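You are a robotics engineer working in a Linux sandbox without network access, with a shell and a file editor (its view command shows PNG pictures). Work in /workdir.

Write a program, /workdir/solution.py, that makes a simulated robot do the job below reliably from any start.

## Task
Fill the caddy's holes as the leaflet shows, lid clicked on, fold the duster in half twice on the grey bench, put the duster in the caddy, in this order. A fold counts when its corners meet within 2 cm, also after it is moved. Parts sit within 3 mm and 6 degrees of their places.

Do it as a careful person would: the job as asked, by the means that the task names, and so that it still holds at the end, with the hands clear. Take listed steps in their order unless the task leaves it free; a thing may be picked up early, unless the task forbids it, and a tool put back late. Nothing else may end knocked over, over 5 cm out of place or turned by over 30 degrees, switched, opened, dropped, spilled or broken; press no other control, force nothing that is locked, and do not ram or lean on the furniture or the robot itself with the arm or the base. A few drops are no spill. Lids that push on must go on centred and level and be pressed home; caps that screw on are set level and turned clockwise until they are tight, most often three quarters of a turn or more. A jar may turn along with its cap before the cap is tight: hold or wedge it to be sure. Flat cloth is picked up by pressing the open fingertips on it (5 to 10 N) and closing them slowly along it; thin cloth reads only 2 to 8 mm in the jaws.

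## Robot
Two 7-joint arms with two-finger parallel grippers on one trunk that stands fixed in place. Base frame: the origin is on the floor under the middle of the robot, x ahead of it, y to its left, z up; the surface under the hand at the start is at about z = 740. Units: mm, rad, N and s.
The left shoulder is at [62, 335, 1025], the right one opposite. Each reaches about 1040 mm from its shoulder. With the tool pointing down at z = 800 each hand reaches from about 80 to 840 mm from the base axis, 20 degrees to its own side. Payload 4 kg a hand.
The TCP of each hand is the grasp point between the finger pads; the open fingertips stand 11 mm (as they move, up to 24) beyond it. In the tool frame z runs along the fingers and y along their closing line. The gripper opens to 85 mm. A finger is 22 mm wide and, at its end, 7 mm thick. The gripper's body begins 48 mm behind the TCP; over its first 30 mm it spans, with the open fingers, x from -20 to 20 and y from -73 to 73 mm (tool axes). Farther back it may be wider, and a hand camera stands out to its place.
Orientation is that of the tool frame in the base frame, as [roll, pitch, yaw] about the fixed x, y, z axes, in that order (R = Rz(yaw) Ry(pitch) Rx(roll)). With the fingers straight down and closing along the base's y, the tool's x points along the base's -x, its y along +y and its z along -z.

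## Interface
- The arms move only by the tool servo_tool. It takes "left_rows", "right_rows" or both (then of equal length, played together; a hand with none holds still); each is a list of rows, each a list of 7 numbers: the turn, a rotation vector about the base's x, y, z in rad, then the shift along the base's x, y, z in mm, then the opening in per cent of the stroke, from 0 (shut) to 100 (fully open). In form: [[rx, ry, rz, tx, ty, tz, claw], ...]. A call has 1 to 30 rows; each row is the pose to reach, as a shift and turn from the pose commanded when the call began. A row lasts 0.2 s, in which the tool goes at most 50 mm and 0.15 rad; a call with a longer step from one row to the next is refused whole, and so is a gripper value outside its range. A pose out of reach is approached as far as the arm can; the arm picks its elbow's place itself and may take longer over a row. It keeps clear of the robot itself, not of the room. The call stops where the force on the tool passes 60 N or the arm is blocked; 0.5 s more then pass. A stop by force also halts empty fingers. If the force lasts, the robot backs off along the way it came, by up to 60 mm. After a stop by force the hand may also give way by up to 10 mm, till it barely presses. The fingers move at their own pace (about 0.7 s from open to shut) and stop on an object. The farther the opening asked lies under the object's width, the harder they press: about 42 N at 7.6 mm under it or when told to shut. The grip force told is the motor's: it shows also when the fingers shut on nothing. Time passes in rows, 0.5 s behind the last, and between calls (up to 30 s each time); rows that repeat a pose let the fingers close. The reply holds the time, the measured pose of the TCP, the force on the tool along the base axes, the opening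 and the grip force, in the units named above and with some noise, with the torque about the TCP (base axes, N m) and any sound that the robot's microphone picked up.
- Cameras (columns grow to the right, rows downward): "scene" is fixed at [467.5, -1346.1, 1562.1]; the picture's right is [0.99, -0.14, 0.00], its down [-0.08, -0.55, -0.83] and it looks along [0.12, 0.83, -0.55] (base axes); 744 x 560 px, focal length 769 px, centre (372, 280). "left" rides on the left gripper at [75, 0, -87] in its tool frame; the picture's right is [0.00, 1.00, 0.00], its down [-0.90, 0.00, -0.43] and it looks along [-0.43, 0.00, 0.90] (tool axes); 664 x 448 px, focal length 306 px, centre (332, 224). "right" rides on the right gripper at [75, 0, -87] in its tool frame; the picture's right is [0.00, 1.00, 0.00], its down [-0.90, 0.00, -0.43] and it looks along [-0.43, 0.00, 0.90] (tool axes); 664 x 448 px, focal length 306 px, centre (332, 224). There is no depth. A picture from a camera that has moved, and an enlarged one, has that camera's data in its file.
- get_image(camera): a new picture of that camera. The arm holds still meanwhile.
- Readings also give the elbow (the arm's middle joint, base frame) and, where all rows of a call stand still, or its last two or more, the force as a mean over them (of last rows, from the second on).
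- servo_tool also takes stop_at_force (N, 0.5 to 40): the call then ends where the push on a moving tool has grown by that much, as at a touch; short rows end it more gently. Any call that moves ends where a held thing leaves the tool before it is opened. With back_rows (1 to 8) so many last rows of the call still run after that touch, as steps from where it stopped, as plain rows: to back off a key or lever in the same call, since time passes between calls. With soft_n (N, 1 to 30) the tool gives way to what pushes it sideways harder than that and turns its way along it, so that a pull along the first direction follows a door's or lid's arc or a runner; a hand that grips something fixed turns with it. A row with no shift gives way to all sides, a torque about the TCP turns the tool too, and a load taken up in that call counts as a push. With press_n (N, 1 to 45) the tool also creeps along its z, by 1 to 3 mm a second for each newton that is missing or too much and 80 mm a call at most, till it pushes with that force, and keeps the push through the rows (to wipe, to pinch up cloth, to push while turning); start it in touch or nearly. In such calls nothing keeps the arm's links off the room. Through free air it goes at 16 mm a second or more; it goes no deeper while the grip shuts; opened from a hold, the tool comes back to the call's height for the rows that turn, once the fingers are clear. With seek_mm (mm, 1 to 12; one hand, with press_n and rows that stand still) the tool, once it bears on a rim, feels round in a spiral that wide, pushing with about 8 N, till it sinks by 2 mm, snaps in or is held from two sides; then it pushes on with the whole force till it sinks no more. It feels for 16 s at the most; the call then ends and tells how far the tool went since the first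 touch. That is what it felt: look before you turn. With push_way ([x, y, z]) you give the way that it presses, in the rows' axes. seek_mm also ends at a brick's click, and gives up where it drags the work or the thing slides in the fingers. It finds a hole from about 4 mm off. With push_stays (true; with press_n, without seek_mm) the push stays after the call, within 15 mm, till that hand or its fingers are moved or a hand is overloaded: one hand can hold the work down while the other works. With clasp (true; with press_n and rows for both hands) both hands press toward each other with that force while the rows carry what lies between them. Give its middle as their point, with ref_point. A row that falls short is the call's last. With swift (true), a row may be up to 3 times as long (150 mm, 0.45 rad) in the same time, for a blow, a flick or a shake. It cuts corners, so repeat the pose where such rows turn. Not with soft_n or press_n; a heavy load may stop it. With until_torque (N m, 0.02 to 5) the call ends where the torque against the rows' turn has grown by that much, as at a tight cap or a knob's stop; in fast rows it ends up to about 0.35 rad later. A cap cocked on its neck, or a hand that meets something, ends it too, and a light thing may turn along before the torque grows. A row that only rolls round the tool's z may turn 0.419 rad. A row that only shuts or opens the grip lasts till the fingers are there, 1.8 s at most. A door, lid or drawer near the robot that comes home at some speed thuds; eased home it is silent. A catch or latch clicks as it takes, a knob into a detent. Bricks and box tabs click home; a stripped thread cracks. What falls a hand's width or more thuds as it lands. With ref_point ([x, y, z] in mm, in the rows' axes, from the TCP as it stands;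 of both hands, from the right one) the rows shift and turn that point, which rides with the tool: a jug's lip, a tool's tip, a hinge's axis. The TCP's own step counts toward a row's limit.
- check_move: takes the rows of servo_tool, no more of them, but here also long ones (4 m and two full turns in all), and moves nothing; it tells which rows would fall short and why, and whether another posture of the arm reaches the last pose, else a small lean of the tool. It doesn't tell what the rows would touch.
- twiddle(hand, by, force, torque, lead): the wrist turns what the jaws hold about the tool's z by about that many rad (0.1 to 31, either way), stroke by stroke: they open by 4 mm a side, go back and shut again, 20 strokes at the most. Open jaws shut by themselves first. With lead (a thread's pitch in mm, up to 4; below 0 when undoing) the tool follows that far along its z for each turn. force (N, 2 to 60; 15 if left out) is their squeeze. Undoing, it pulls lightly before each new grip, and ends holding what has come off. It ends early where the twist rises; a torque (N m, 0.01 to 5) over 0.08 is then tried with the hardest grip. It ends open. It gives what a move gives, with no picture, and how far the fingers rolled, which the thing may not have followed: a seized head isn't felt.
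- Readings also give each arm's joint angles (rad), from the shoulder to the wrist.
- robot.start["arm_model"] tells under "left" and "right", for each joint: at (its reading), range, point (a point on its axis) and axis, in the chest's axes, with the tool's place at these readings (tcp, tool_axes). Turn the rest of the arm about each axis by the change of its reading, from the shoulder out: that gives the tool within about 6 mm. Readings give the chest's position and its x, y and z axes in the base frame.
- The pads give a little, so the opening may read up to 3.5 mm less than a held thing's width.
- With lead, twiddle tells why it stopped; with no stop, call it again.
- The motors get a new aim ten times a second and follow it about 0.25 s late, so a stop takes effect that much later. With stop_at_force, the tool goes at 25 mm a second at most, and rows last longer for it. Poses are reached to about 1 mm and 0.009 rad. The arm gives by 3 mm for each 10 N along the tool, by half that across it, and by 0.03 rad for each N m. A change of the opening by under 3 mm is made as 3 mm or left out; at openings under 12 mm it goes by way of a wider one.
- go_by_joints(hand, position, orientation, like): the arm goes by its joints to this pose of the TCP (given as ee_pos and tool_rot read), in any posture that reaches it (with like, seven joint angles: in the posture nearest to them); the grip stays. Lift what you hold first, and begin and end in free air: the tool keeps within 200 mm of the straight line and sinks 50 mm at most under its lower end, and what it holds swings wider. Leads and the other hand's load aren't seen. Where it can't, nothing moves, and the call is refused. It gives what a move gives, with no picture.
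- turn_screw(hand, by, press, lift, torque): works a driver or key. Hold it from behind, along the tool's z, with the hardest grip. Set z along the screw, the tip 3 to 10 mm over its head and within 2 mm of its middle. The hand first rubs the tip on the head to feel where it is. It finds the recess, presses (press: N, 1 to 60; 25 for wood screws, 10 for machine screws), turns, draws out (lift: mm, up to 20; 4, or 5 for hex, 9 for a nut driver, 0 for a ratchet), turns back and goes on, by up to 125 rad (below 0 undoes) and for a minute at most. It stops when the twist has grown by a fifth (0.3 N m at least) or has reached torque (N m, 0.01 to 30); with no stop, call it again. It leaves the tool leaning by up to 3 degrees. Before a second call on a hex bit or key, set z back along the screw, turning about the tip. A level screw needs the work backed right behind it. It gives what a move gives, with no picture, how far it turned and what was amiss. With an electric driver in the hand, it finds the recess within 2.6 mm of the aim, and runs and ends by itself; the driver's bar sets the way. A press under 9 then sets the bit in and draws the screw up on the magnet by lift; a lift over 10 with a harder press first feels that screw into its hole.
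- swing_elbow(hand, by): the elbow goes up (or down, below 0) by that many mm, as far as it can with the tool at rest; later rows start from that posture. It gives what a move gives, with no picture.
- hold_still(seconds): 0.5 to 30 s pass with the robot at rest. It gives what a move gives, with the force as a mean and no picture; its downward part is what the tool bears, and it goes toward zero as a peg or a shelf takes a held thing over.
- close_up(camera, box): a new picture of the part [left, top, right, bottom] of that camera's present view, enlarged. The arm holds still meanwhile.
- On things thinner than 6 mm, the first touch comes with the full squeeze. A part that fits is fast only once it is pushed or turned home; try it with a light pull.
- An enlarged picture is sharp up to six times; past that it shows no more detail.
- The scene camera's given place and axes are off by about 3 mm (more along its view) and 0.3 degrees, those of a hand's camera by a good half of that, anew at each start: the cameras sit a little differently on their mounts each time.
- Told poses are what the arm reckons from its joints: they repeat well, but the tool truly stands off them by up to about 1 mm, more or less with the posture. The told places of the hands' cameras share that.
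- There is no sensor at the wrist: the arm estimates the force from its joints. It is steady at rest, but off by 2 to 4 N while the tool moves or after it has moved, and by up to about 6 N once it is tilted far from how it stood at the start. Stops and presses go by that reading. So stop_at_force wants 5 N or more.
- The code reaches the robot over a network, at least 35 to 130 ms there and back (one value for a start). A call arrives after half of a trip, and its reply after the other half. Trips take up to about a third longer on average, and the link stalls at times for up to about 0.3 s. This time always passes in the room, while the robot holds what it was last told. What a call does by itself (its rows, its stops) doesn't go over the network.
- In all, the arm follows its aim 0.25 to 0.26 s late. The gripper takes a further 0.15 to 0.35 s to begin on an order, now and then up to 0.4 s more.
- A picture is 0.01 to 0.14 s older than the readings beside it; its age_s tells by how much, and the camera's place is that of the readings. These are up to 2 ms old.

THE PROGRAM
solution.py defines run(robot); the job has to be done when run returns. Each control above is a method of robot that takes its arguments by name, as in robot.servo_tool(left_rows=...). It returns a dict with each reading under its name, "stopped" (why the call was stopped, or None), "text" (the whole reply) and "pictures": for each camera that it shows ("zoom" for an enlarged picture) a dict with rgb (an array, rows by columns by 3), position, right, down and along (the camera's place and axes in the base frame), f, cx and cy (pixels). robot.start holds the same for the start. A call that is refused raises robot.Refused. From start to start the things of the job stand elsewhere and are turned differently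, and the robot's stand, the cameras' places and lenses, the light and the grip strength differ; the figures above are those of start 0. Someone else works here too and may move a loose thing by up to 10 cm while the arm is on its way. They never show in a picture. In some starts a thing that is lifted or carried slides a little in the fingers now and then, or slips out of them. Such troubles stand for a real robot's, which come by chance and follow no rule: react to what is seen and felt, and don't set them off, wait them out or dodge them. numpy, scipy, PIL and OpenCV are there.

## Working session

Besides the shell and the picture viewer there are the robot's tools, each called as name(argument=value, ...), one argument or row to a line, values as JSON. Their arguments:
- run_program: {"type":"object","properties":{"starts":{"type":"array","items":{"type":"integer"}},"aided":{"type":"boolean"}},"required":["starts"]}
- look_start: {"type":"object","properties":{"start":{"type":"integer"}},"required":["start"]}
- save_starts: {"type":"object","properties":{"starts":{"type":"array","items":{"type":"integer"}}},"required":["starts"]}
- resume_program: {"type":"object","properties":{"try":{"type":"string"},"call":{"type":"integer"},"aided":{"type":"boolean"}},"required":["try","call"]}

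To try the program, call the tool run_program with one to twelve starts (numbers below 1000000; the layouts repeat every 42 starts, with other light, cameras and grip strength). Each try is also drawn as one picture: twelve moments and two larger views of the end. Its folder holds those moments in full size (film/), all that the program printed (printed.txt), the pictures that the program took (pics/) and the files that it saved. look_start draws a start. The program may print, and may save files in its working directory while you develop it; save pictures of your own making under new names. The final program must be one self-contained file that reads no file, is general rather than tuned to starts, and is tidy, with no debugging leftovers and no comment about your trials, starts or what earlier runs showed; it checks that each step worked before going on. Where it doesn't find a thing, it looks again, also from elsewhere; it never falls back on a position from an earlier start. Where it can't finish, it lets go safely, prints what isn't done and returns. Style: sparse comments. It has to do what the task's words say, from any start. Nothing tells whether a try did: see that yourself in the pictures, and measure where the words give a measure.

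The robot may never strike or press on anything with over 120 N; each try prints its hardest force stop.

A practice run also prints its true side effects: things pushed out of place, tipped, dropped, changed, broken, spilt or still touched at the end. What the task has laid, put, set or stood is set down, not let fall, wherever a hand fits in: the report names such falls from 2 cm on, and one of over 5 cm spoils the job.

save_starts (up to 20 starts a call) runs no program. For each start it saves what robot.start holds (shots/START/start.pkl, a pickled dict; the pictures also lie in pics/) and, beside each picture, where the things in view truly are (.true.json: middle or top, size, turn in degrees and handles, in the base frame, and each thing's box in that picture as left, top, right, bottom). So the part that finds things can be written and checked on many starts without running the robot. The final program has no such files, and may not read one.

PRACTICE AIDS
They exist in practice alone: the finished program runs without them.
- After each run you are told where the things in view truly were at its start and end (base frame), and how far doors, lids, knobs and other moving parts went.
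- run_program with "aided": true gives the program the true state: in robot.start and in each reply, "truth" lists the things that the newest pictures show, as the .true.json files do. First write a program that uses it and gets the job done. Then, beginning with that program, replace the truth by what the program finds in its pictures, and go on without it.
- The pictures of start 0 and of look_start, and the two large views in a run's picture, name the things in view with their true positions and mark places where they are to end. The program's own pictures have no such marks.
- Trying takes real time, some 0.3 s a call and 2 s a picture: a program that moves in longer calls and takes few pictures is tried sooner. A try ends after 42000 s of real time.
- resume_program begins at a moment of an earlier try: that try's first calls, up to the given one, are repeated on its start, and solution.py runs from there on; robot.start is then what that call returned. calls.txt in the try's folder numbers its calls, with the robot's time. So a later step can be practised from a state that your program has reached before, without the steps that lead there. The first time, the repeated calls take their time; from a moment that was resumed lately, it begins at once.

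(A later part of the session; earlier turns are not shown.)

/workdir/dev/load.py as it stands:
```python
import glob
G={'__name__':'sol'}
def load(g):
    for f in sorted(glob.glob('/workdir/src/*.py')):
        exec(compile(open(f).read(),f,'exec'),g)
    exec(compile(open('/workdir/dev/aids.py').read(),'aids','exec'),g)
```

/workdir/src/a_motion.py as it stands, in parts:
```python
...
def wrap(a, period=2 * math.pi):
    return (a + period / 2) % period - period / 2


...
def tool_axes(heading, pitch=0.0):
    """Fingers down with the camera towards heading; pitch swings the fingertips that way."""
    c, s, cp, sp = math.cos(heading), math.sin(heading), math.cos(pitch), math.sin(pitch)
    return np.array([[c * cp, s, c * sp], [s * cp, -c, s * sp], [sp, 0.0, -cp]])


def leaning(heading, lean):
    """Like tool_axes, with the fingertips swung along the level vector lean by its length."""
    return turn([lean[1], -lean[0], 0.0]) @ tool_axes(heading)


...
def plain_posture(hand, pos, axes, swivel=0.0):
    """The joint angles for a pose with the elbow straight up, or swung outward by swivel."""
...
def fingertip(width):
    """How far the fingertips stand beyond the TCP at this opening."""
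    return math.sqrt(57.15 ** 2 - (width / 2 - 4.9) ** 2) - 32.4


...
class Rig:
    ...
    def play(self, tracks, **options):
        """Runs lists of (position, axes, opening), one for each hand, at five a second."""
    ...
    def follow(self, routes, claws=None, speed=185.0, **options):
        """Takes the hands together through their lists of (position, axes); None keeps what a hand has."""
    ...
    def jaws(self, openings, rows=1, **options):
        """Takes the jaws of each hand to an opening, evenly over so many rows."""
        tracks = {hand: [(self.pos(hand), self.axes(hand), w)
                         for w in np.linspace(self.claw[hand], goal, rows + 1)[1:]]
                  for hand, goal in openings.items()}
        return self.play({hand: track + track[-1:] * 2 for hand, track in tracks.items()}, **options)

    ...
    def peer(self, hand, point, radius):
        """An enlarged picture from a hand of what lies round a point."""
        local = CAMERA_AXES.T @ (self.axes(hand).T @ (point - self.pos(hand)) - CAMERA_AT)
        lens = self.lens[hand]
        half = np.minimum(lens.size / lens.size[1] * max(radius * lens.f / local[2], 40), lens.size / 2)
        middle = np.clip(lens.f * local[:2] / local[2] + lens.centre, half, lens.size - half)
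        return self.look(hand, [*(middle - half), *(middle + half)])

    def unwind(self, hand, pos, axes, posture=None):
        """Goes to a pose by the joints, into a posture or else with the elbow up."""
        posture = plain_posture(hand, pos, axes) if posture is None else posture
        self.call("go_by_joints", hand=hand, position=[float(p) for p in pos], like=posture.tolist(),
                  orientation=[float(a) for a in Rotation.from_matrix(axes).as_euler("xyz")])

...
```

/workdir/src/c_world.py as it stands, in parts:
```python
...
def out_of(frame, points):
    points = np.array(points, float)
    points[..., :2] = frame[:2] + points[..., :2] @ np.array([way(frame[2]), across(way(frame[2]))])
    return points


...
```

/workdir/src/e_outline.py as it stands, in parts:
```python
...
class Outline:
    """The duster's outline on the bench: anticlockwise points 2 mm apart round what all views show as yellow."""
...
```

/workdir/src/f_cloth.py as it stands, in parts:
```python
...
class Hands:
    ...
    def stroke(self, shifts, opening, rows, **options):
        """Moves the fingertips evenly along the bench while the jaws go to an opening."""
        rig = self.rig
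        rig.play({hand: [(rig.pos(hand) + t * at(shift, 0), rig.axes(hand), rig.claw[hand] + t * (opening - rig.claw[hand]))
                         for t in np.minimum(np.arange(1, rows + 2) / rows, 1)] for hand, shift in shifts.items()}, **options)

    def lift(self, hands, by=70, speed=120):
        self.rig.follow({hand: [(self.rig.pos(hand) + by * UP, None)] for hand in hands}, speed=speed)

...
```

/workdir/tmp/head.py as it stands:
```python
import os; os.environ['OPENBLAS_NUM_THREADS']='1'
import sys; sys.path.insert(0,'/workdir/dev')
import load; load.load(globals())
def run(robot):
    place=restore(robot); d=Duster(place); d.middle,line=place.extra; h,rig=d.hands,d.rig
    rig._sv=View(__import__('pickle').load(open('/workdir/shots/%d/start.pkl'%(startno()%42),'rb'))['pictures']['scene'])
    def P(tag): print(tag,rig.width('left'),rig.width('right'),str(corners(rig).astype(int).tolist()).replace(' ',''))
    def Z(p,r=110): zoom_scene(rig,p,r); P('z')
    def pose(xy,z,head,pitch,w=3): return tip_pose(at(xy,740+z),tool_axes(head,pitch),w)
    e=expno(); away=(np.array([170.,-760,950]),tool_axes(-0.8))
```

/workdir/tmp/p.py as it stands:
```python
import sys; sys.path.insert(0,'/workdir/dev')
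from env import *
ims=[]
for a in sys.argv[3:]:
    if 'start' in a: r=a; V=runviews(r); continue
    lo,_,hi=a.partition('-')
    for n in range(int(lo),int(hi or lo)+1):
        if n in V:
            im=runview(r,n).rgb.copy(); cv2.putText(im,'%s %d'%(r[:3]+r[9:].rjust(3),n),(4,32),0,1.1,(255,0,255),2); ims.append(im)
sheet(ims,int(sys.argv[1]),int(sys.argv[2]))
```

resume_program(
  try="044_start21",
  call=207,
  aided=true,
)

```text
start 21: the program ran to its end; ended at 442 s after 29 calls; force stops 0; side effects: none; picture: runs/061_start21/film.png
truly, at the start (base frame, mm): wooden caddy middle [560.0, -427.0, 757.0], turned -147.0 degrees; blue polish can middle [440.0, 119.0, 761.0], turned -165.0 degrees; white lime stick middle [455.0, -145.0, 768.0], turned 70.0 degrees; red rouge bar middle [416.0, -15.0, 771.0], turned 55.0 degrees; dabbing brush middle [384.0, -122.0, 781.0], turned -94.0 degrees; can lid middle [436.0, 245.0, 745.0], turned -158.0 degrees; duster middle [651.0, 141.0, 760.0], its own corners [[682.0, 242.0, 741.0], [663.0, 145.0, 741.0], [612.0, 3.0, 741.0], [648.0, 116.0, 756.0]], 19% lying open; grey bench top [675.0, -180.0, 740.0], turned -90.0 degrees; caddy top [583.0, -462.0, 746.0], turned -147.0 degrees
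truly, at the end (base frame, mm): wooden caddy middle [560.0, -427.0, 757.0], turned -147.0 degrees; blue polish can middle [561.0, -292.0, 767.0], turned 139.0 degrees; white lime stick middle [505.0, -328.0, 774.0], turned 73.0 degrees; red rouge bar middle [463.0, -357.0, 777.0], turned 33.0 degrees; dabbing brush middle [423.0, -382.0, 788.0], turned -91.0 degrees; can lid middle [561.0, -292.0, 786.0], turned -169.0 degrees; duster middle [446.0, 15.0, 744.0], its own corners [[523.0, -59.0, 741.0], [508.0, -61.0, 741.0], [512.0, -57.0, 741.0], [520.0, -59.0, 742.0]], 27% lying open; grey bench top [675.0, -180.0, 740.0], turned -90.0 degrees; caddy top [583.0, -463.0, 746.0], turned -147.0 degrees; leaflet middle [883.0, -241.0, 873.0], turned -98.0 degrees
dragged 3.9 4.7 [[295,-57,736],[604,-68,741],[609,-63,741],[297,-57,736]]
{'left': array([296.9,  97.1]), 'right': array([295.4, -55.7])}
up 84.0 84.8 [[302,-57,755],[604,-68,741],[609,-63,741],[303,-56,753]]
shut 2.1 2.1 [[306,-57,761],[602,-68,741],[608,-63,741],[306,-55,759]]
high 2.1 2.1 [[377,-57,907],[506,-62,741],[511,-57,741],[376,-55,905]]
{'left': array([520.2,  84.2]), 'right': array([510.8, -55.8])}
z 2.1 2.1 [[489,-57,784],[508,-60,741],[512,-57,741],[489,-55,783]]
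z 26.0 26.0 [[523,-59,741],[508,-61,741],[512,-57,741],[520,-59,742]]
```

resume_program(
  try="044_start21",
  call=207,
  aided=true,
)

```text
start 21: the program ran to its end; ended at 445 s after 29 calls; force stops 0; side effects: none; picture: runs/062_start21/film.png
truly, at the start (base frame, mm): wooden caddy middle [560.0, -427.0, 757.0], turned -147.0 degrees; blue polish can middle [440.0, 119.0, 761.0], turned -165.0 degrees; white lime stick middle [455.0, -145.0, 768.0], turned 70.0 degrees; red rouge bar middle [416.0, -15.0, 771.0], turned 55.0 degrees; dabbing brush middle [384.0, -122.0, 781.0], turned -94.0 degrees; can lid middle [436.0, 245.0, 745.0], turned -158.0 degrees; duster middle [651.0, 141.0, 760.0], its own corners [[682.0, 242.0, 741.0], [663.0, 145.0, 741.0], [612.0, 3.0, 741.0], [648.0, 116.0, 756.0]], 19% lying open; grey bench top [675.0, -180.0, 740.0], turned -90.0 degrees; caddy top [583.0, -462.0, 746.0], turned -147.0 degrees
truly, at the end (base frame, mm): wooden caddy middle [560.0, -427.0, 757.0], turned -147.0 degrees; blue polish can middle [561.0, -292.0, 767.0], turned 139.0 degrees; white lime stick middle [505.0, -328.0, 774.0], turned 73.0 degrees; red rouge bar middle [463.0, -357.0, 777.0], turned 33.0 degrees; dabbing brush middle [423.0, -382.0, 788.0], turned -91.0 degrees; can lid middle [561.0, -292.0, 786.0], turned -169.0 degrees; duster middle [433.0, 21.0, 744.0], its own corners [[509.0, -49.0, 742.0], [502.0, -56.0, 741.0], [508.0, -50.0, 741.0], [502.0, -49.0, 743.0]], 26% lying open; grey bench top [675.0, -180.0, 740.0], turned -90.0 degrees; caddy top [583.0, -463.0, 746.0], turned -147.0 degrees; leaflet middle [883.0, -241.0, 873.0], turned -98.0 degrees
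dragged 3.6 4.4 [[291,-56,735],[602,-67,741],[608,-62,741],[293,-55,735]]
{'left': array([295.4,  99.3]), 'right': array([290.6, -54. ])}
up 83.7 84.5 [[299,-55,758],[602,-67,741],[608,-62,741],[299,-53,756]]
shut 3.9 3.1 [[301,-55,761],[600,-66,741],[606,-61,741],[301,-54,758]]
high 2.1 2.1 [[376,-58,908],[502,-55,741],[508,-50,741],[376,-57,907]]
{'left': array([510.7,  91.9]), 'right': array([507.1, -48. ])}
z 2.1 2.1 [[486,-49,775],[502,-56,741],[508,-50,741],[486,-48,775]]
z 26.0 26.0 [[509,-49,742],[502,-56,741],[508,-50,741],[502,-49,743]]
```

```bash
cd /workdir && echo 0 > tmp/exp; cat tmp/head.py - > solution.py <<'E'
    tau,depth,rise,wall,quarter=[(0.5,20,16,1,0),(0.5,20,16,0,2),(0.5,26,20,1,0),(0.38,20,16,0,0)][e]
    E=315.; over=25; Y={'left':75.,'right':-47.}; X=dict.fromkeys(HANDS,0.); HS=HANDS; CAM=dict(SIDE)
    ax=lambda hd,t:leaning(CAM[hd]*math.pi/2,np.array([t,0]))
    def jaw(hd,x,z,t,w):
        a=ax(hd,t); n=np.array([-math.cos(t),0,-math.sin(t)])
        return np.array([X[hd]+x,Y[hd],740+z])-w/2*n-fingertip(w)*a[:,2],a
    def go(*st,w,sp=60,**o): rig.follow({hd:[jaw(hd,*s,max(w,2)) for s in st] for hd in HS},dict.fromkeys(HS,w),sp,**o)
    def look(): [rig.peer(hd,h.tip(hd),60) for hd in HS]
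    go((440,60,0),w=4,sp=185); go((440,12,0),w=4); go((440,5,0),w=4,sp=14)
    PR={**PRESS,'press_n':5}; rig.jaws(dict.fromkeys(HANDS,4),1,**PR)
    h.stroke({hd:np.array([E-over-370,0]) for hd in HANDS},4,8,**PR); h.lift(HANDS,130); P('dragged')
    W=min(84,(depth+14)/math.sin(tau))
    rig.follow({'left':[(np.array([420,400,950.]),None)]}); rig.unwind('left',*PARK['left']); HS=['right']; CAM['right']=1; Y['right']=14; hd='right'
    q=jaw(hd,E-over-10,120,tau,W); rig.unwind(hd,*q,plain_posture(hd,*q,0.3))
    go((E-over-15,35,tau),w=W,sp=100)
    v=rig.peer(hd,np.array([E-over,14,743]),90); pts=Outline([v],np.array([E,14]),743,least=300).points
    X[hd]=pts[abs(pts[:,1]-14)<11,0].min(); print('spine',X[hd]); X[hd]+=depth*math.sin(tau)
    lo=-depth*math.cos(tau)
    go((-14,lo-4,tau),(-2,lo-10,tau),w=W); go((0,lo-3,tau),(2+rise/10,lo+rise,tau),w=W,sp=25); look(); P('up')
    n=int(W/3.3); ws=[*np.linspace(W,0,n+1)[1:],0,0,0]; lag=np.interp(np.arange(len(ws))-0.5,[0,n],[W,0])
    rig.play({hd:[(*jaw(hd,2+rise/10+max(0,5-l/2),lo+rise+max(0,3-l/4),tau,max(l,2)),w) for w,l in zip(ws,lag)]}); look(); P('shut')
    X[hd]=0
    go((E+20,70,0.3),(E+90,150,0.1),(E+120,200,0),w=0,sp=90); Z(np.array([E+120,14,860]),110)
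    tray=out_of(place.caddy,TRAY_MIDDLE[:2]); yaw=place.caddy[2]+quarter*math.pi/2; f=way(yaw)
    head=min((yaw+math.pi/2,yaw-math.pi/2),key=lambda a:abs(wrap(a-0.3))); L=150-depth
    def st(u,z,b): a=leaning(head,-b*f); return at(tray+u*f,746+z)-fingertip(2)*a[:,2],a
    if wall: path=[(-130,L+95,0),(-130,L+12,0),(-95,L-2,0),(-40,L-45,0.1)]
    else: path=[(-95,L+95,0),(-95,L+8,0),(-45,L-25,0.1)]
    rig.follow({hd:[(at((520,-200),746+L+95),tool_axes(0.9)),st(*path[0])]},speed=120)
    rig.follow({hd:[st(*p) for p in path[1:]]},speed=60); Z(at(tray,800),130); look()
    rig.follow({hd:[st(25,50,0.4),st(76-depth-8,22,0.5)]},speed=60); look()
    rig.follow({hd:[(rig.pos(hd)+at(u*f,z),None) for u,z in ((0,0),(0,0),(0,1),(3,5),(depth+5,14),(depth+10,90))]},{hd:26},40); look()
    rig.follow({hd:[(at(tray,1000),tool_axes(head))]}); Z(at(tray,760),130)
E
cp solution.py tmp/stub_carry.py
```

```text
(no output)
```

resume_program(
  try="060_start21",
  call=236,
  aided=true,
)

```text
start 21: the program ran to its end; ended at 515 s after 28 calls; force stops 0; side effects: none; picture: runs/063_start21/film.png
truly, at the start (base frame, mm): wooden caddy middle [560.0, -427.0, 757.0], turned -147.0 degrees; blue polish can middle [440.0, 119.0, 761.0], turned -165.0 degrees; white lime stick middle [455.0, -145.0, 768.0], turned 70.0 degrees; red rouge bar middle [416.0, -15.0, 771.0], turned 55.0 degrees; dabbing brush middle [384.0, -122.0, 781.0], turned -94.0 degrees; can lid middle [436.0, 245.0, 745.0], turned -158.0 degrees; duster middle [651.0, 141.0, 760.0], its own corners [[682.0, 242.0, 741.0], [663.0, 145.0, 741.0], [612.0, 3.0, 741.0], [648.0, 116.0, 756.0]], 19% lying open; grey bench top [675.0, -180.0, 740.0], turned -90.0 degrees; caddy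 top [583.0, -462.0, 746.0], turned -147.0 degrees
truly, at the end (base frame, mm): wooden caddy middle [560.0, -427.0, 757.0], turned -147.0 degrees; blue polish can middle [561.0, -292.0, 767.0], turned 139.0 degrees; white lime stick middle [505.0, -328.0, 774.0], turned 73.0 degrees; red rouge bar middle [463.0, -357.0, 777.0], turned 33.0 degrees; dabbing brush middle [423.0, -382.0, 787.0], turned -91.0 degrees; can lid middle [561.0, -292.0, 786.0], turned -169.0 degrees; duster middle [666.0, -347.0, 784.0], its own corners [[705.0, -371.0, 741.0], [750.0, -312.0, 741.0], [618.0, -327.0, 785.0], [604.0, -352.0, 747.0]], 21% lying open; grey bench top [675.0, -180.0, 740.0], turned -90.0 degrees; caddy top [583.0, -463.0, 746.0], turned -147.0 degrees; leaflet middle [883.0, -241.0, 873.0], turned -98.0 degrees
dragged 3.9 3.9 [[439,-62,741],[430,-61,741],[434,-58,741],[437,-61,742]]
spine 286.0
up 3.9 71.2 [[439,-62,741],[430,-61,741],[434,-58,741],[437,-61,742]]
shut 3.9 12.0 [[439,-56,741],[430,-57,741],[433,-54,741],[425,-55,744]]
z 3.9 12.0 [[437,8,741],[412,54,741],[445,-32,791],[457,-51,820]]
z 3.9 0.0 [[705,-371,741],[750,-312,741],[618,-327,785],[604,-352,747]]
z 3.9 26.0 [[705,-371,741],[750,-312,741],[618,-327,785],[604,-352,747]]
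```

resume_program(
  try="060_start21",
  call=236,
  aided=true,
)

```text
start 21: the program ran to its end; ended at 516 s after 28 calls; force stops 0; side effects: none; picture: runs/064_start21/film.png
truly, at the start (base frame, mm): wooden caddy middle [560.0, -427.0, 757.0], turned -147.0 degrees; blue polish can middle [440.0, 119.0, 761.0], turned -165.0 degrees; white lime stick middle [455.0, -145.0, 768.0], turned 70.0 degrees; red rouge bar middle [416.0, -15.0, 771.0], turned 55.0 degrees; dabbing brush middle [384.0, -122.0, 781.0], turned -94.0 degrees; can lid middle [436.0, 245.0, 745.0], turned -158.0 degrees; duster middle [651.0, 141.0, 760.0], its own corners [[682.0, 242.0, 741.0], [663.0, 145.0, 741.0], [612.0, 3.0, 741.0], [648.0, 116.0, 756.0]], 19% lying open; grey bench top [675.0, -180.0, 740.0], turned -90.0 degrees; caddy top [583.0, -462.0, 746.0], turned -147.0 degrees
truly, at the end (base frame, mm): wooden caddy middle [560.0, -427.0, 757.0], turned -147.0 degrees; blue polish can middle [561.0, -292.0, 767.0], turned 139.0 degrees; white lime stick middle [505.0, -328.0, 774.0], turned 73.0 degrees; red rouge bar middle [463.0, -357.0, 777.0], turned 33.0 degrees; dabbing brush middle [423.0, -382.0, 788.0], turned -91.0 degrees; can lid middle [561.0, -292.0, 786.0], turned -169.0 degrees; duster middle [578.0, -468.0, 753.0], its own corners [[472.0, -453.0, 748.0], [474.0, -453.0, 747.0], [480.0, -457.0, 747.0], [496.0, -437.0, 757.0]], 26% lying open; grey bench top [675.0, -180.0, 740.0], turned -90.0 degrees; caddy top [583.0, -463.0, 746.0], turned -147.0 degrees; leaflet middle [883.0, -241.0, 873.0], turned -98.0 degrees
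dragged 3.9 3.9 [[439,-61,741],[430,-61,741],[434,-58,741],[437,-61,742]]
spine 286.0
up 3.9 71.2 [[439,-61,741],[430,-61,741],[434,-58,741],[437,-61,742]]
shut 3.9 2.3 [[437,-58,741],[430,-60,741],[433,-57,741],[417,-56,744]]
z 3.9 2.3 [[434,-55,801],[416,-56,798],[422,-52,792],[434,-54,827]]
z 3.9 2.3 [[466,-457,747],[474,-452,747],[480,-457,747],[491,-461,751]]
z 3.9 26.5 [[472,-453,748],[474,-453,747],[480,-457,747],[496,-437,757]]
```

```bash
cd /workdir && python3 tmp/p.py 5 380 063_start21 237-290 064_start21 237-290
```

```text
(no output)
```

View /workdir/tmp/a.png

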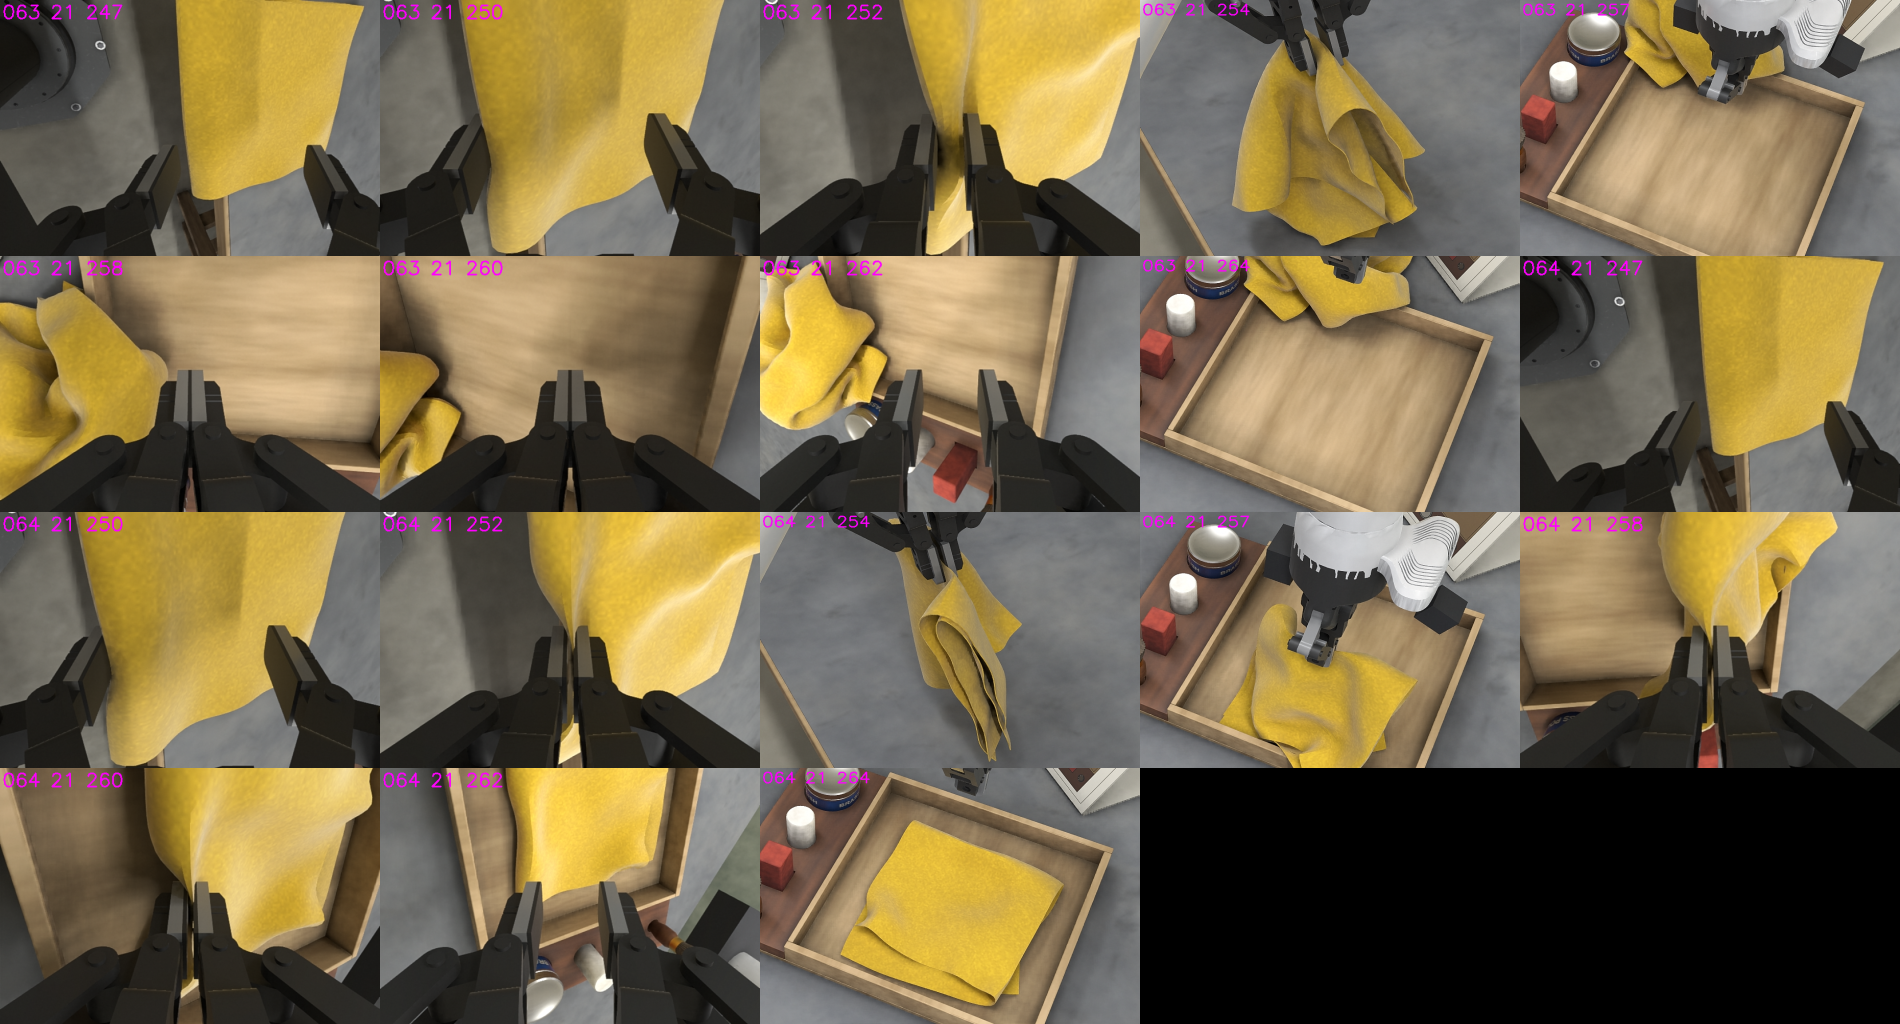

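```bash
cd /workdir && echo 0 > tmp/exp; python3 - <<'E'
s=open('solution.py').read()
s=s.replace("[(0.5,20,16,1,0),(0.5,20,16,0,2),(0.5,26,20,1,0),(0.38,20,16,0,0)]","[(0.5,24,42,1,0),(0.5,20,34,0,2),(0.38,22,40,0,0),(0.7,24,36,0,0)]")
s=s.replace("2+rise/10","rise**2/130")
s=s.replace("go((440,60,0),w=4,sp=185); go((440,12,0),w=4); go((440,5,0),w=4,sp=14)","go((392,60,0),w=4,sp=185); go((392,12,0),w=4); go((392,5,0),w=4,sp=14)")
s=s.replace("look(); P('up')","look(); Z(np.array([E+30,0,760]),70)")
s=s.replace("; Z(at(tray,800),130); look()","; Z(at(tray,800),130)").replace("{hd:26},40); look()","{hd:26},40)")
s=s.replace("path=[(-95,L+95,0),(-95,L+8,0),(-45,L-25,0.1)]","path=[(-85,L+95,0),(-85,L+15,0),(-35,L-22,0.1)]").replace("76-depth-8","84-depth-8")
open('solution.py','w').write(s)
E
cp solution.py tmp/stub_carry.py
```

```text
(no output)
```

resume_program(
  try="060_start21",
  call=236,
  aided=true,
)

```text
start 21: the program ran to its end; ended at 516 s after 27 calls; force stops 0; side effects: none; picture: runs/065_start21/film.png
truly, at the start (base frame, mm): wooden caddy middle [560.0, -427.0, 757.0], turned -147.0 degrees; blue polish can middle [440.0, 119.0, 761.0], turned -165.0 degrees; white lime stick middle [455.0, -145.0, 768.0], turned 70.0 degrees; red rouge bar middle [416.0, -15.0, 771.0], turned 55.0 degrees; dabbing brush middle [384.0, -122.0, 781.0], turned -94.0 degrees; can lid middle [436.0, 245.0, 745.0], turned -158.0 degrees; duster middle [651.0, 141.0, 760.0], its own corners [[682.0, 242.0, 741.0], [663.0, 145.0, 741.0], [612.0, 3.0, 741.0], [648.0, 116.0, 756.0]], 19% lying open; grey bench top [675.0, -180.0, 740.0], turned -90.0 degrees; caddy top [583.0, -462.0, 746.0], turned -147.0 degrees
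truly, at the end (base frame, mm): wooden caddy middle [560.0, -427.0, 757.0], turned -147.0 degrees; blue polish can middle [561.0, -292.0, 767.0], turned 139.0 degrees; white lime stick middle [505.0, -328.0, 774.0], turned 73.0 degrees; red rouge bar middle [463.0, -357.0, 777.0], turned 33.0 degrees; dabbing brush middle [423.0, -382.0, 788.0], turned -91.0 degrees; can lid middle [561.0, -292.0, 786.0], turned -169.0 degrees; duster middle [581.0, -464.0, 749.0], its own corners [[600.0, -363.0, 747.0], [602.0, -360.0, 748.0], [603.0, -362.0, 749.0], [587.0, -366.0, 747.0]], 27% lying open; grey bench top [675.0, -180.0, 740.0], turned -90.0 degrees; caddy top [583.0, -463.0, 746.0], turned -147.0 degrees; leaflet middle [883.0, -241.0, 873.0], turned -98.0 degrees
dragged 3.9 3.9 [[439,-58,741],[431,-59,741],[434,-56,741],[437,-57,742]]
spine 286.0
z 3.9 79.3 [[439,-58,741],[431,-59,741],[434,-56,741],[437,-57,742]]
shut 3.9 3.1 [[439,-57,741],[431,-59,741],[434,-56,741],[437,-57,742]]
z 3.9 3.1 [[458,-40,805],[432,-54,805],[434,-58,811],[462,-42,810]]
z 3.9 3.6 [[663,-336,747],[664,-333,745],[663,-334,748],[656,-342,761]]
z 3.9 26.5 [[600,-363,747],[602,-360,748],[603,-362,749],[587,-366,747]]
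```

resume_program(
  try="060_start21",
  call=236,
  aided=true,
)

```text
start 21: the program ran to its end; ended at 524 s after 27 calls; force stops 0; side effects: none; picture: runs/066_start21/film.png
truly, at the start (base frame, mm): wooden caddy middle [560.0, -427.0, 757.0], turned -147.0 degrees; blue polish can middle [440.0, 119.0, 761.0], turned -165.0 degrees; white lime stick middle [455.0, -145.0, 768.0], turned 70.0 degrees; red rouge bar middle [416.0, -15.0, 771.0], turned 55.0 degrees; dabbing brush middle [384.0, -122.0, 781.0], turned -94.0 degrees; can lid middle [436.0, 245.0, 745.0], turned -158.0 degrees; duster middle [651.0, 141.0, 760.0], its own corners [[682.0, 242.0, 741.0], [663.0, 145.0, 741.0], [612.0, 3.0, 741.0], [648.0, 116.0, 756.0]], 19% lying open; grey bench top [675.0, -180.0, 740.0], turned -90.0 degrees; caddy top [583.0, -462.0, 746.0], turned -147.0 degrees
truly, at the end (base frame, mm): wooden caddy middle [560.0, -427.0, 757.0], turned -147.0 degrees; blue polish can middle [561.0, -292.0, 767.0], turned 139.0 degrees; white lime stick middle [505.0, -328.0, 774.0], turned 73.0 degrees; red rouge bar middle [463.0, -357.0, 777.0], turned 33.0 degrees; dabbing brush middle [423.0, -382.0, 788.0], turned -91.0 degrees; can lid middle [561.0, -292.0, 786.0], turned -169.0 degrees; duster middle [585.0, -466.0, 751.0], its own corners [[483.0, -452.0, 749.0], [490.0, -449.0, 747.0], [490.0, -452.0, 747.0], [493.0, -438.0, 759.0]], 27% lying open; grey bench top [675.0, -180.0, 740.0], turned -90.0 degrees; caddy top [583.0, -463.0, 746.0], turned -147.0 degrees; leaflet middle [883.0, -241.0, 873.0], turned -98.0 degrees
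dragged 3.9 3.9 [[439,-58,741],[430,-60,741],[433,-57,741],[436,-57,742]]
spine 285.00318474616677
z 3.9 71.2 [[439,-58,741],[430,-60,741],[433,-57,741],[437,-58,742]]
shut 3.9 2.3 [[438,-56,741],[431,-60,741],[434,-56,741],[424,-60,743]]
z 3.9 2.3 [[426,-51,798],[420,-49,793],[420,-48,792],[427,-49,821]]
z 3.9 2.3 [[465,-461,751],[490,-450,748],[492,-454,747],[467,-453,755]]
z 3.9 26.5 [[483,-452,749],[490,-449,747],[490,-452,747],[493,-438,759]]
```

```bash
cd /workdir && python3 tmp/p.py 4 430 065_start21 237-290 066_start21 237-290
```

```text
(no output)
```

View /workdir/tmp/a.png

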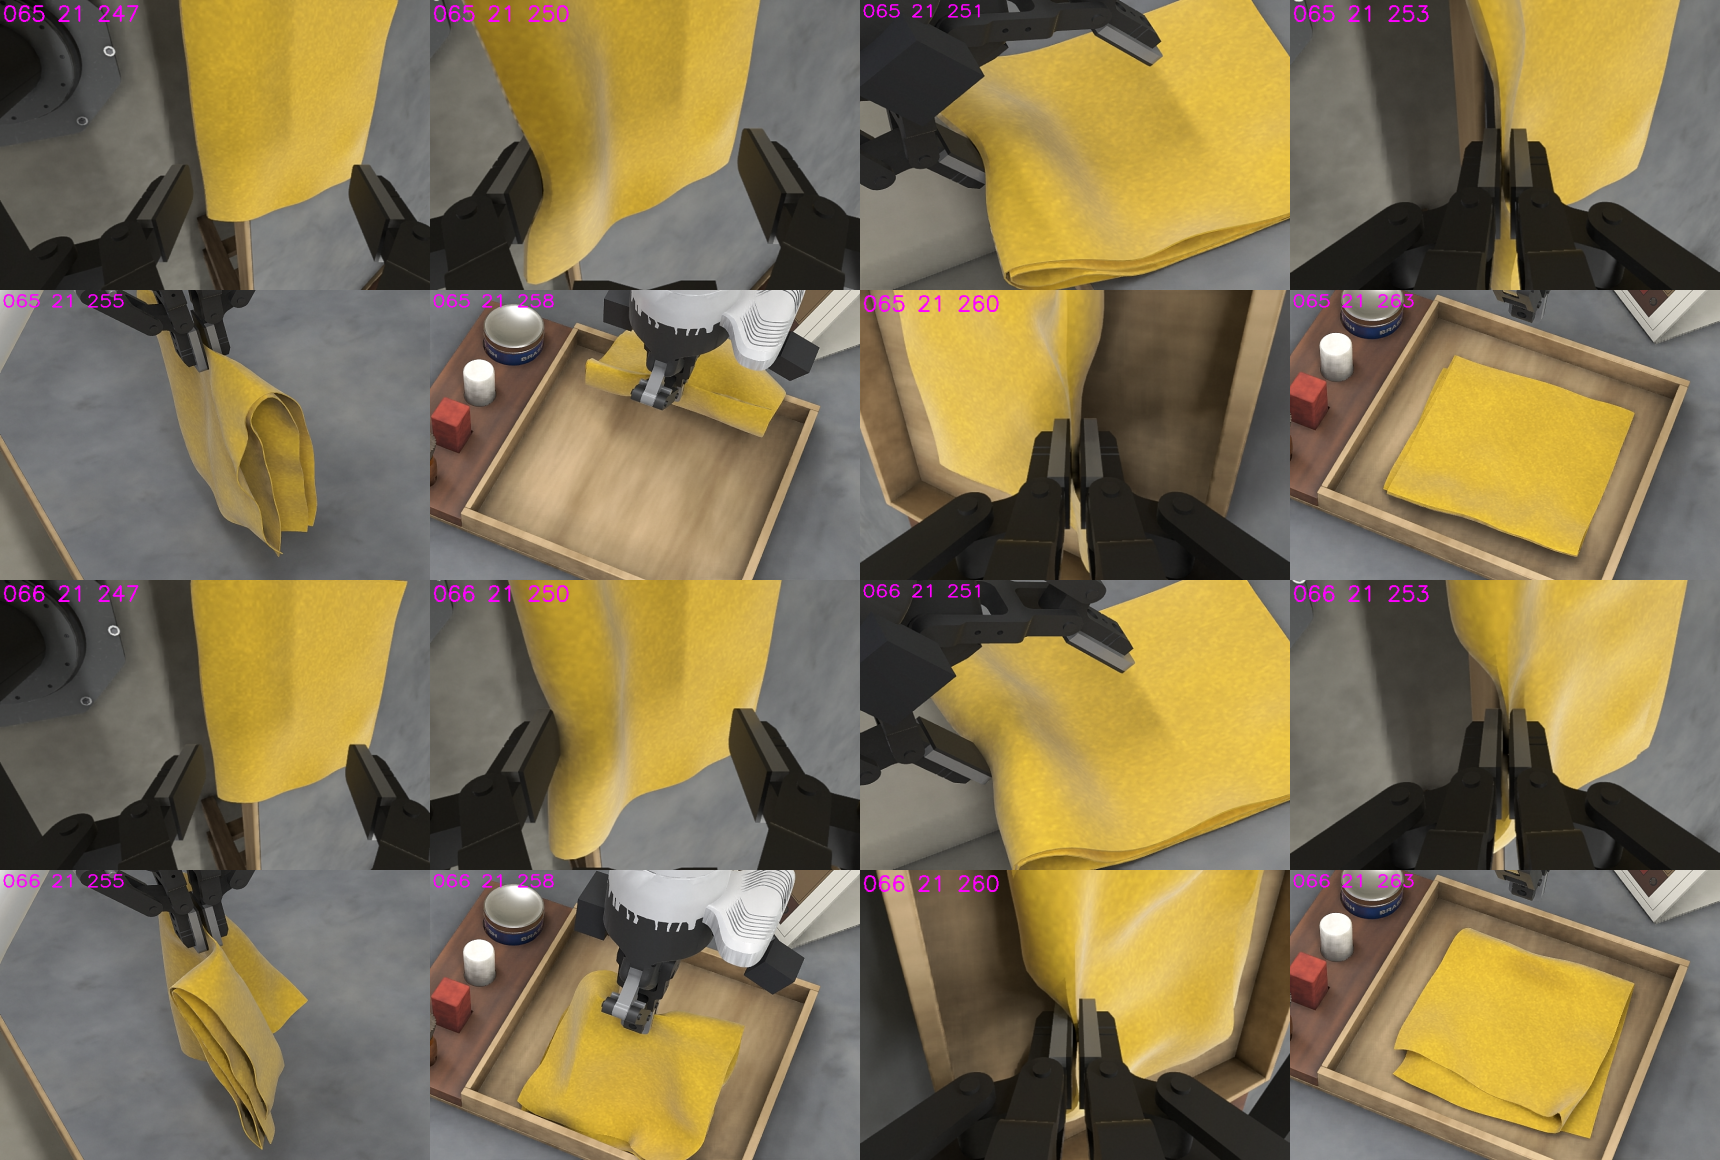

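```bash
cd /workdir && echo 0 > tmp/exp; python3 - <<'E'
s=open('solution.py').read()
s=s.replace("tau,depth,rise,wall,quarter=[(0.5,24,42,1,0),(0.5,20,34,0,2),(0.38,22,40,0,0),(0.7,24,36,0,0)][e]","tau,depth,rise,wall,quarter,off=[(0.5,26,52,1,0,0),(0.5,26,52,1,2,0),(0.38,24,54,1,0,-28),(0.5,26,52,1,2,-28)][e]")
s=s.replace("    go((392,60,0),w=4,sp=185);","""    for dy in (-12,10,-34):
        Y={'left':75.+dy,'right':-47.+dy} if dy>-20 else {'left':110.,'right':-12.}
        go((379,40,0),w=4,sp=185); go((379,8,0),(379,0,0),(379,0,0),(379,40,0),w=4,sp=80)
    Y={'left':75.,'right':-47.}; P('patted')
    go((392,60,0),w=4,sp=185);""")
s=s.replace("Y['right']=14;","Y['right']=14+off;").replace("abs(pts[:,1]-14)","abs(pts[:,1]-14-off)").replace("E-over-370","E-over-366")
s=s.replace("at(tray+u*f,746+z)","at(tray+u*f+off*way(head),746+z)").replace("look(); Z(np.array([E+30,0,760]),70)","P('up')")
open('solution.py','w').write(s)
E
cp solution.py tmp/stub_carry.py
```

```text
(no output)
```

resume_program(
  try="060_start21",
  call=236,
  aided=true,
)

```text
start 21: the program ran to its end; ended at 534 s after 31 calls; force stops 0; side effects: none; picture: runs/067_start21/film.png
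truly, at the start (base frame, mm): wooden caddy middle [560.0, -427.0, 757.0], turned -147.0 degrees; blue polish can middle [440.0, 119.0, 761.0], turned -165.0 degrees; white lime stick middle [455.0, -145.0, 768.0], turned 70.0 degrees; red rouge bar middle [416.0, -15.0, 771.0], turned 55.0 degrees; dabbing brush middle [384.0, -122.0, 781.0], turned -94.0 degrees; can lid middle [436.0, 245.0, 745.0], turned -158.0 degrees; duster middle [651.0, 141.0, 760.0], its own corners [[682.0, 242.0, 741.0], [663.0, 145.0, 741.0], [612.0, 3.0, 741.0], [648.0, 116.0, 756.0]], 19% lying open; grey bench top [675.0, -180.0, 740.0], turned -90.0 degrees; caddy top [583.0, -462.0, 746.0], turned -147.0 degrees
truly, at the end (base frame, mm): wooden caddy middle [560.0, -427.0, 757.0], turned -147.0 degrees; blue polish can middle [561.0, -292.0, 767.0], turned 139.0 degrees; white lime stick middle [505.0, -328.0, 774.0], turned 73.0 degrees; red rouge bar middle [463.0, -357.0, 777.0], turned 33.0 degrees; dabbing brush middle [423.0, -382.0, 787.0], turned -91.0 degrees; can lid middle [561.0, -292.0, 786.0], turned -169.0 degrees; duster middle [585.0, -464.0, 749.0], its own corners [[604.0, -363.0, 747.0], [609.0, -361.0, 748.0], [608.0, -364.0, 749.0], [598.0, -364.0, 747.0]], 28% lying open; grey bench top [675.0, -180.0, 740.0], turned -90.0 degrees; caddy top [583.0, -463.0, 746.0], turned -147.0 degrees; leaflet middle [883.0, -241.0, 873.0], turned -98.0 degrees
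patted 3.9 3.9 [[520,-61,741],[511,-61,741],[514,-58,741],[517,-60,742]]
dragged 3.9 3.9 [[446,-60,741],[439,-61,741],[442,-57,741],[443,-59,743]]
spine 289.9816438781522
up 3.9 83.7 [[446,-60,741],[439,-61,741],[442,-57,741],[443,-60,743]]
shut 3.9 4.4 [[445,-60,741],[439,-61,741],[442,-57,741],[443,-60,743]]
z 3.9 3.9 [[447,-46,803],[422,-53,802],[422,-54,807],[458,-50,809]]
z 3.9 4.4 [[659,-329,757],[662,-326,753],[664,-328,755],[656,-329,759]]
z 3.9 26.0 [[604,-363,747],[609,-361,748],[608,-364,749],[598,-364,747]]
```

resume_program(
  try="060_start21",
  call=236,
  aided=true,
)

```text
start 21: the program ran to its end; ended at 534 s after 31 calls; force stops 0; side effects: none; picture: runs/068_start21/film.png
truly, at the start (base frame, mm): wooden caddy middle [560.0, -427.0, 757.0], turned -147.0 degrees; blue polish can middle [440.0, 119.0, 761.0], turned -165.0 degrees; white lime stick middle [455.0, -145.0, 768.0], turned 70.0 degrees; red rouge bar middle [416.0, -15.0, 771.0], turned 55.0 degrees; dabbing brush middle [384.0, -122.0, 781.0], turned -94.0 degrees; can lid middle [436.0, 245.0, 745.0], turned -158.0 degrees; duster middle [651.0, 141.0, 760.0], its own corners [[682.0, 242.0, 741.0], [663.0, 145.0, 741.0], [612.0, 3.0, 741.0], [648.0, 116.0, 756.0]], 19% lying open; grey bench top [675.0, -180.0, 740.0], turned -90.0 degrees; caddy top [583.0, -462.0, 746.0], turned -147.0 degrees
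truly, at the end (base frame, mm): wooden caddy middle [560.0, -427.0, 757.0], turned -147.0 degrees; blue polish can middle [561.0, -292.0, 767.0], turned 139.0 degrees; white lime stick middle [505.0, -328.0, 774.0], turned 73.0 degrees; red rouge bar middle [463.0, -357.0, 777.0], turned 33.0 degrees; dabbing brush middle [423.0, -382.0, 787.0], turned -91.0 degrees; can lid middle [561.0, -292.0, 786.0], turned -169.0 degrees; duster middle [582.0, -465.0, 749.0], its own corners [[481.0, -441.0, 748.0], [479.0, -444.0, 748.0], [483.0, -445.0, 747.0], [482.0, -443.0, 749.0]], 28% lying open; grey bench top [675.0, -180.0, 740.0], turned -90.0 degrees; caddy top [583.0, -463.0, 746.0], turned -147.0 degrees; leaflet middle [883.0, -241.0, 873.0], turned -98.0 degrees
patted 3.9 3.9 [[520,-61,741],[511,-61,741],[514,-58,741],[518,-60,742]]
dragged 3.9 3.9 [[446,-59,741],[440,-60,741],[443,-57,741],[444,-58,742]]
spine 290.0
up 3.9 83.7 [[446,-59,741],[440,-60,741],[443,-57,741],[444,-59,742]]
shut 3.9 3.9 [[447,-59,741],[440,-60,741],[443,-57,741],[444,-59,742]]
z 3.9 3.9 [[448,-46,802],[423,-55,804],[423,-51,804],[452,-52,808]]
z 3.9 3.9 [[430,-475,749],[430,-479,744],[433,-481,745],[430,-477,748]]
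z 3.9 26.0 [[481,-441,748],[479,-444,748],[483,-445,747],[482,-443,749]]
```

resume_program(
  try="060_start21",
  call=236,
  aided=true,
)

```text
start 21: the program ran to its end; ended at 532 s after 31 calls; force stops 0; side effects: none; picture: runs/069_start21/film.png
truly, at the start (base frame, mm): wooden caddy middle [560.0, -427.0, 757.0], turned -147.0 degrees; blue polish can middle [440.0, 119.0, 761.0], turned -165.0 degrees; white lime stick middle [455.0, -145.0, 768.0], turned 70.0 degrees; red rouge bar middle [416.0, -15.0, 771.0], turned 55.0 degrees; dabbing brush middle [384.0, -122.0, 781.0], turned -94.0 degrees; can lid middle [436.0, 245.0, 745.0], turned -158.0 degrees; duster middle [651.0, 141.0, 760.0], its own corners [[682.0, 242.0, 741.0], [663.0, 145.0, 741.0], [612.0, 3.0, 741.0], [648.0, 116.0, 756.0]], 19% lying open; grey bench top [675.0, -180.0, 740.0], turned -90.0 degrees; caddy top [583.0, -462.0, 746.0], turned -147.0 degrees
truly, at the end (base frame, mm): wooden caddy middle [560.0, -427.0, 757.0], turned -147.0 degrees; blue polish can middle [561.0, -292.0, 767.0], turned 139.0 degrees; white lime stick middle [505.0, -328.0, 774.0], turned 73.0 degrees; red rouge bar middle [463.0, -357.0, 777.0], turned 33.0 degrees; dabbing brush middle [423.0, -382.0, 788.0], turned -91.0 degrees; can lid middle [561.0, -292.0, 786.0], turned -169.0 degrees; duster middle [593.0, -440.0, 755.0], its own corners [[598.0, -337.0, 747.0], [608.0, -340.0, 747.0], [604.0, -344.0, 749.0], [590.0, -347.0, 747.0]], 26% lying open; grey bench top [675.0, -180.0, 740.0], turned -90.0 degrees; caddy top [583.0, -463.0, 746.0], turned -147.0 degrees; leaflet middle [883.0, -241.0, 873.0], turned -98.0 degrees
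patted 3.9 3.9 [[520,-61,741],[511,-61,741],[514,-58,741],[518,-60,742]]
dragged 3.9 3.9 [[447,-59,741],[440,-60,741],[443,-56,741],[444,-58,742]]
spine 288.0
up 3.9 84.5 [[454,-57,741],[447,-59,741],[450,-55,741],[452,-57,742]]
shut 3.9 2.1 [[454,-57,741],[447,-59,741],[450,-55,741],[452,-57,742]]
z 3.9 2.1 [[441,-68,792],[430,-70,790],[428,-75,797],[443,-66,794]]
z 3.9 2.1 [[645,-314,744],[650,-316,740],[658,-318,743],[615,-340,753]]
z 3.9 26.0 [[598,-337,747],[608,-340,747],[604,-344,749],[590,-347,747]]
```

```bash
cd /workdir && python3 tmp/p.py 5 360 067_start21 255-299 068_start21 255-299 069_start21 255-299
```

```text
(no output)
```

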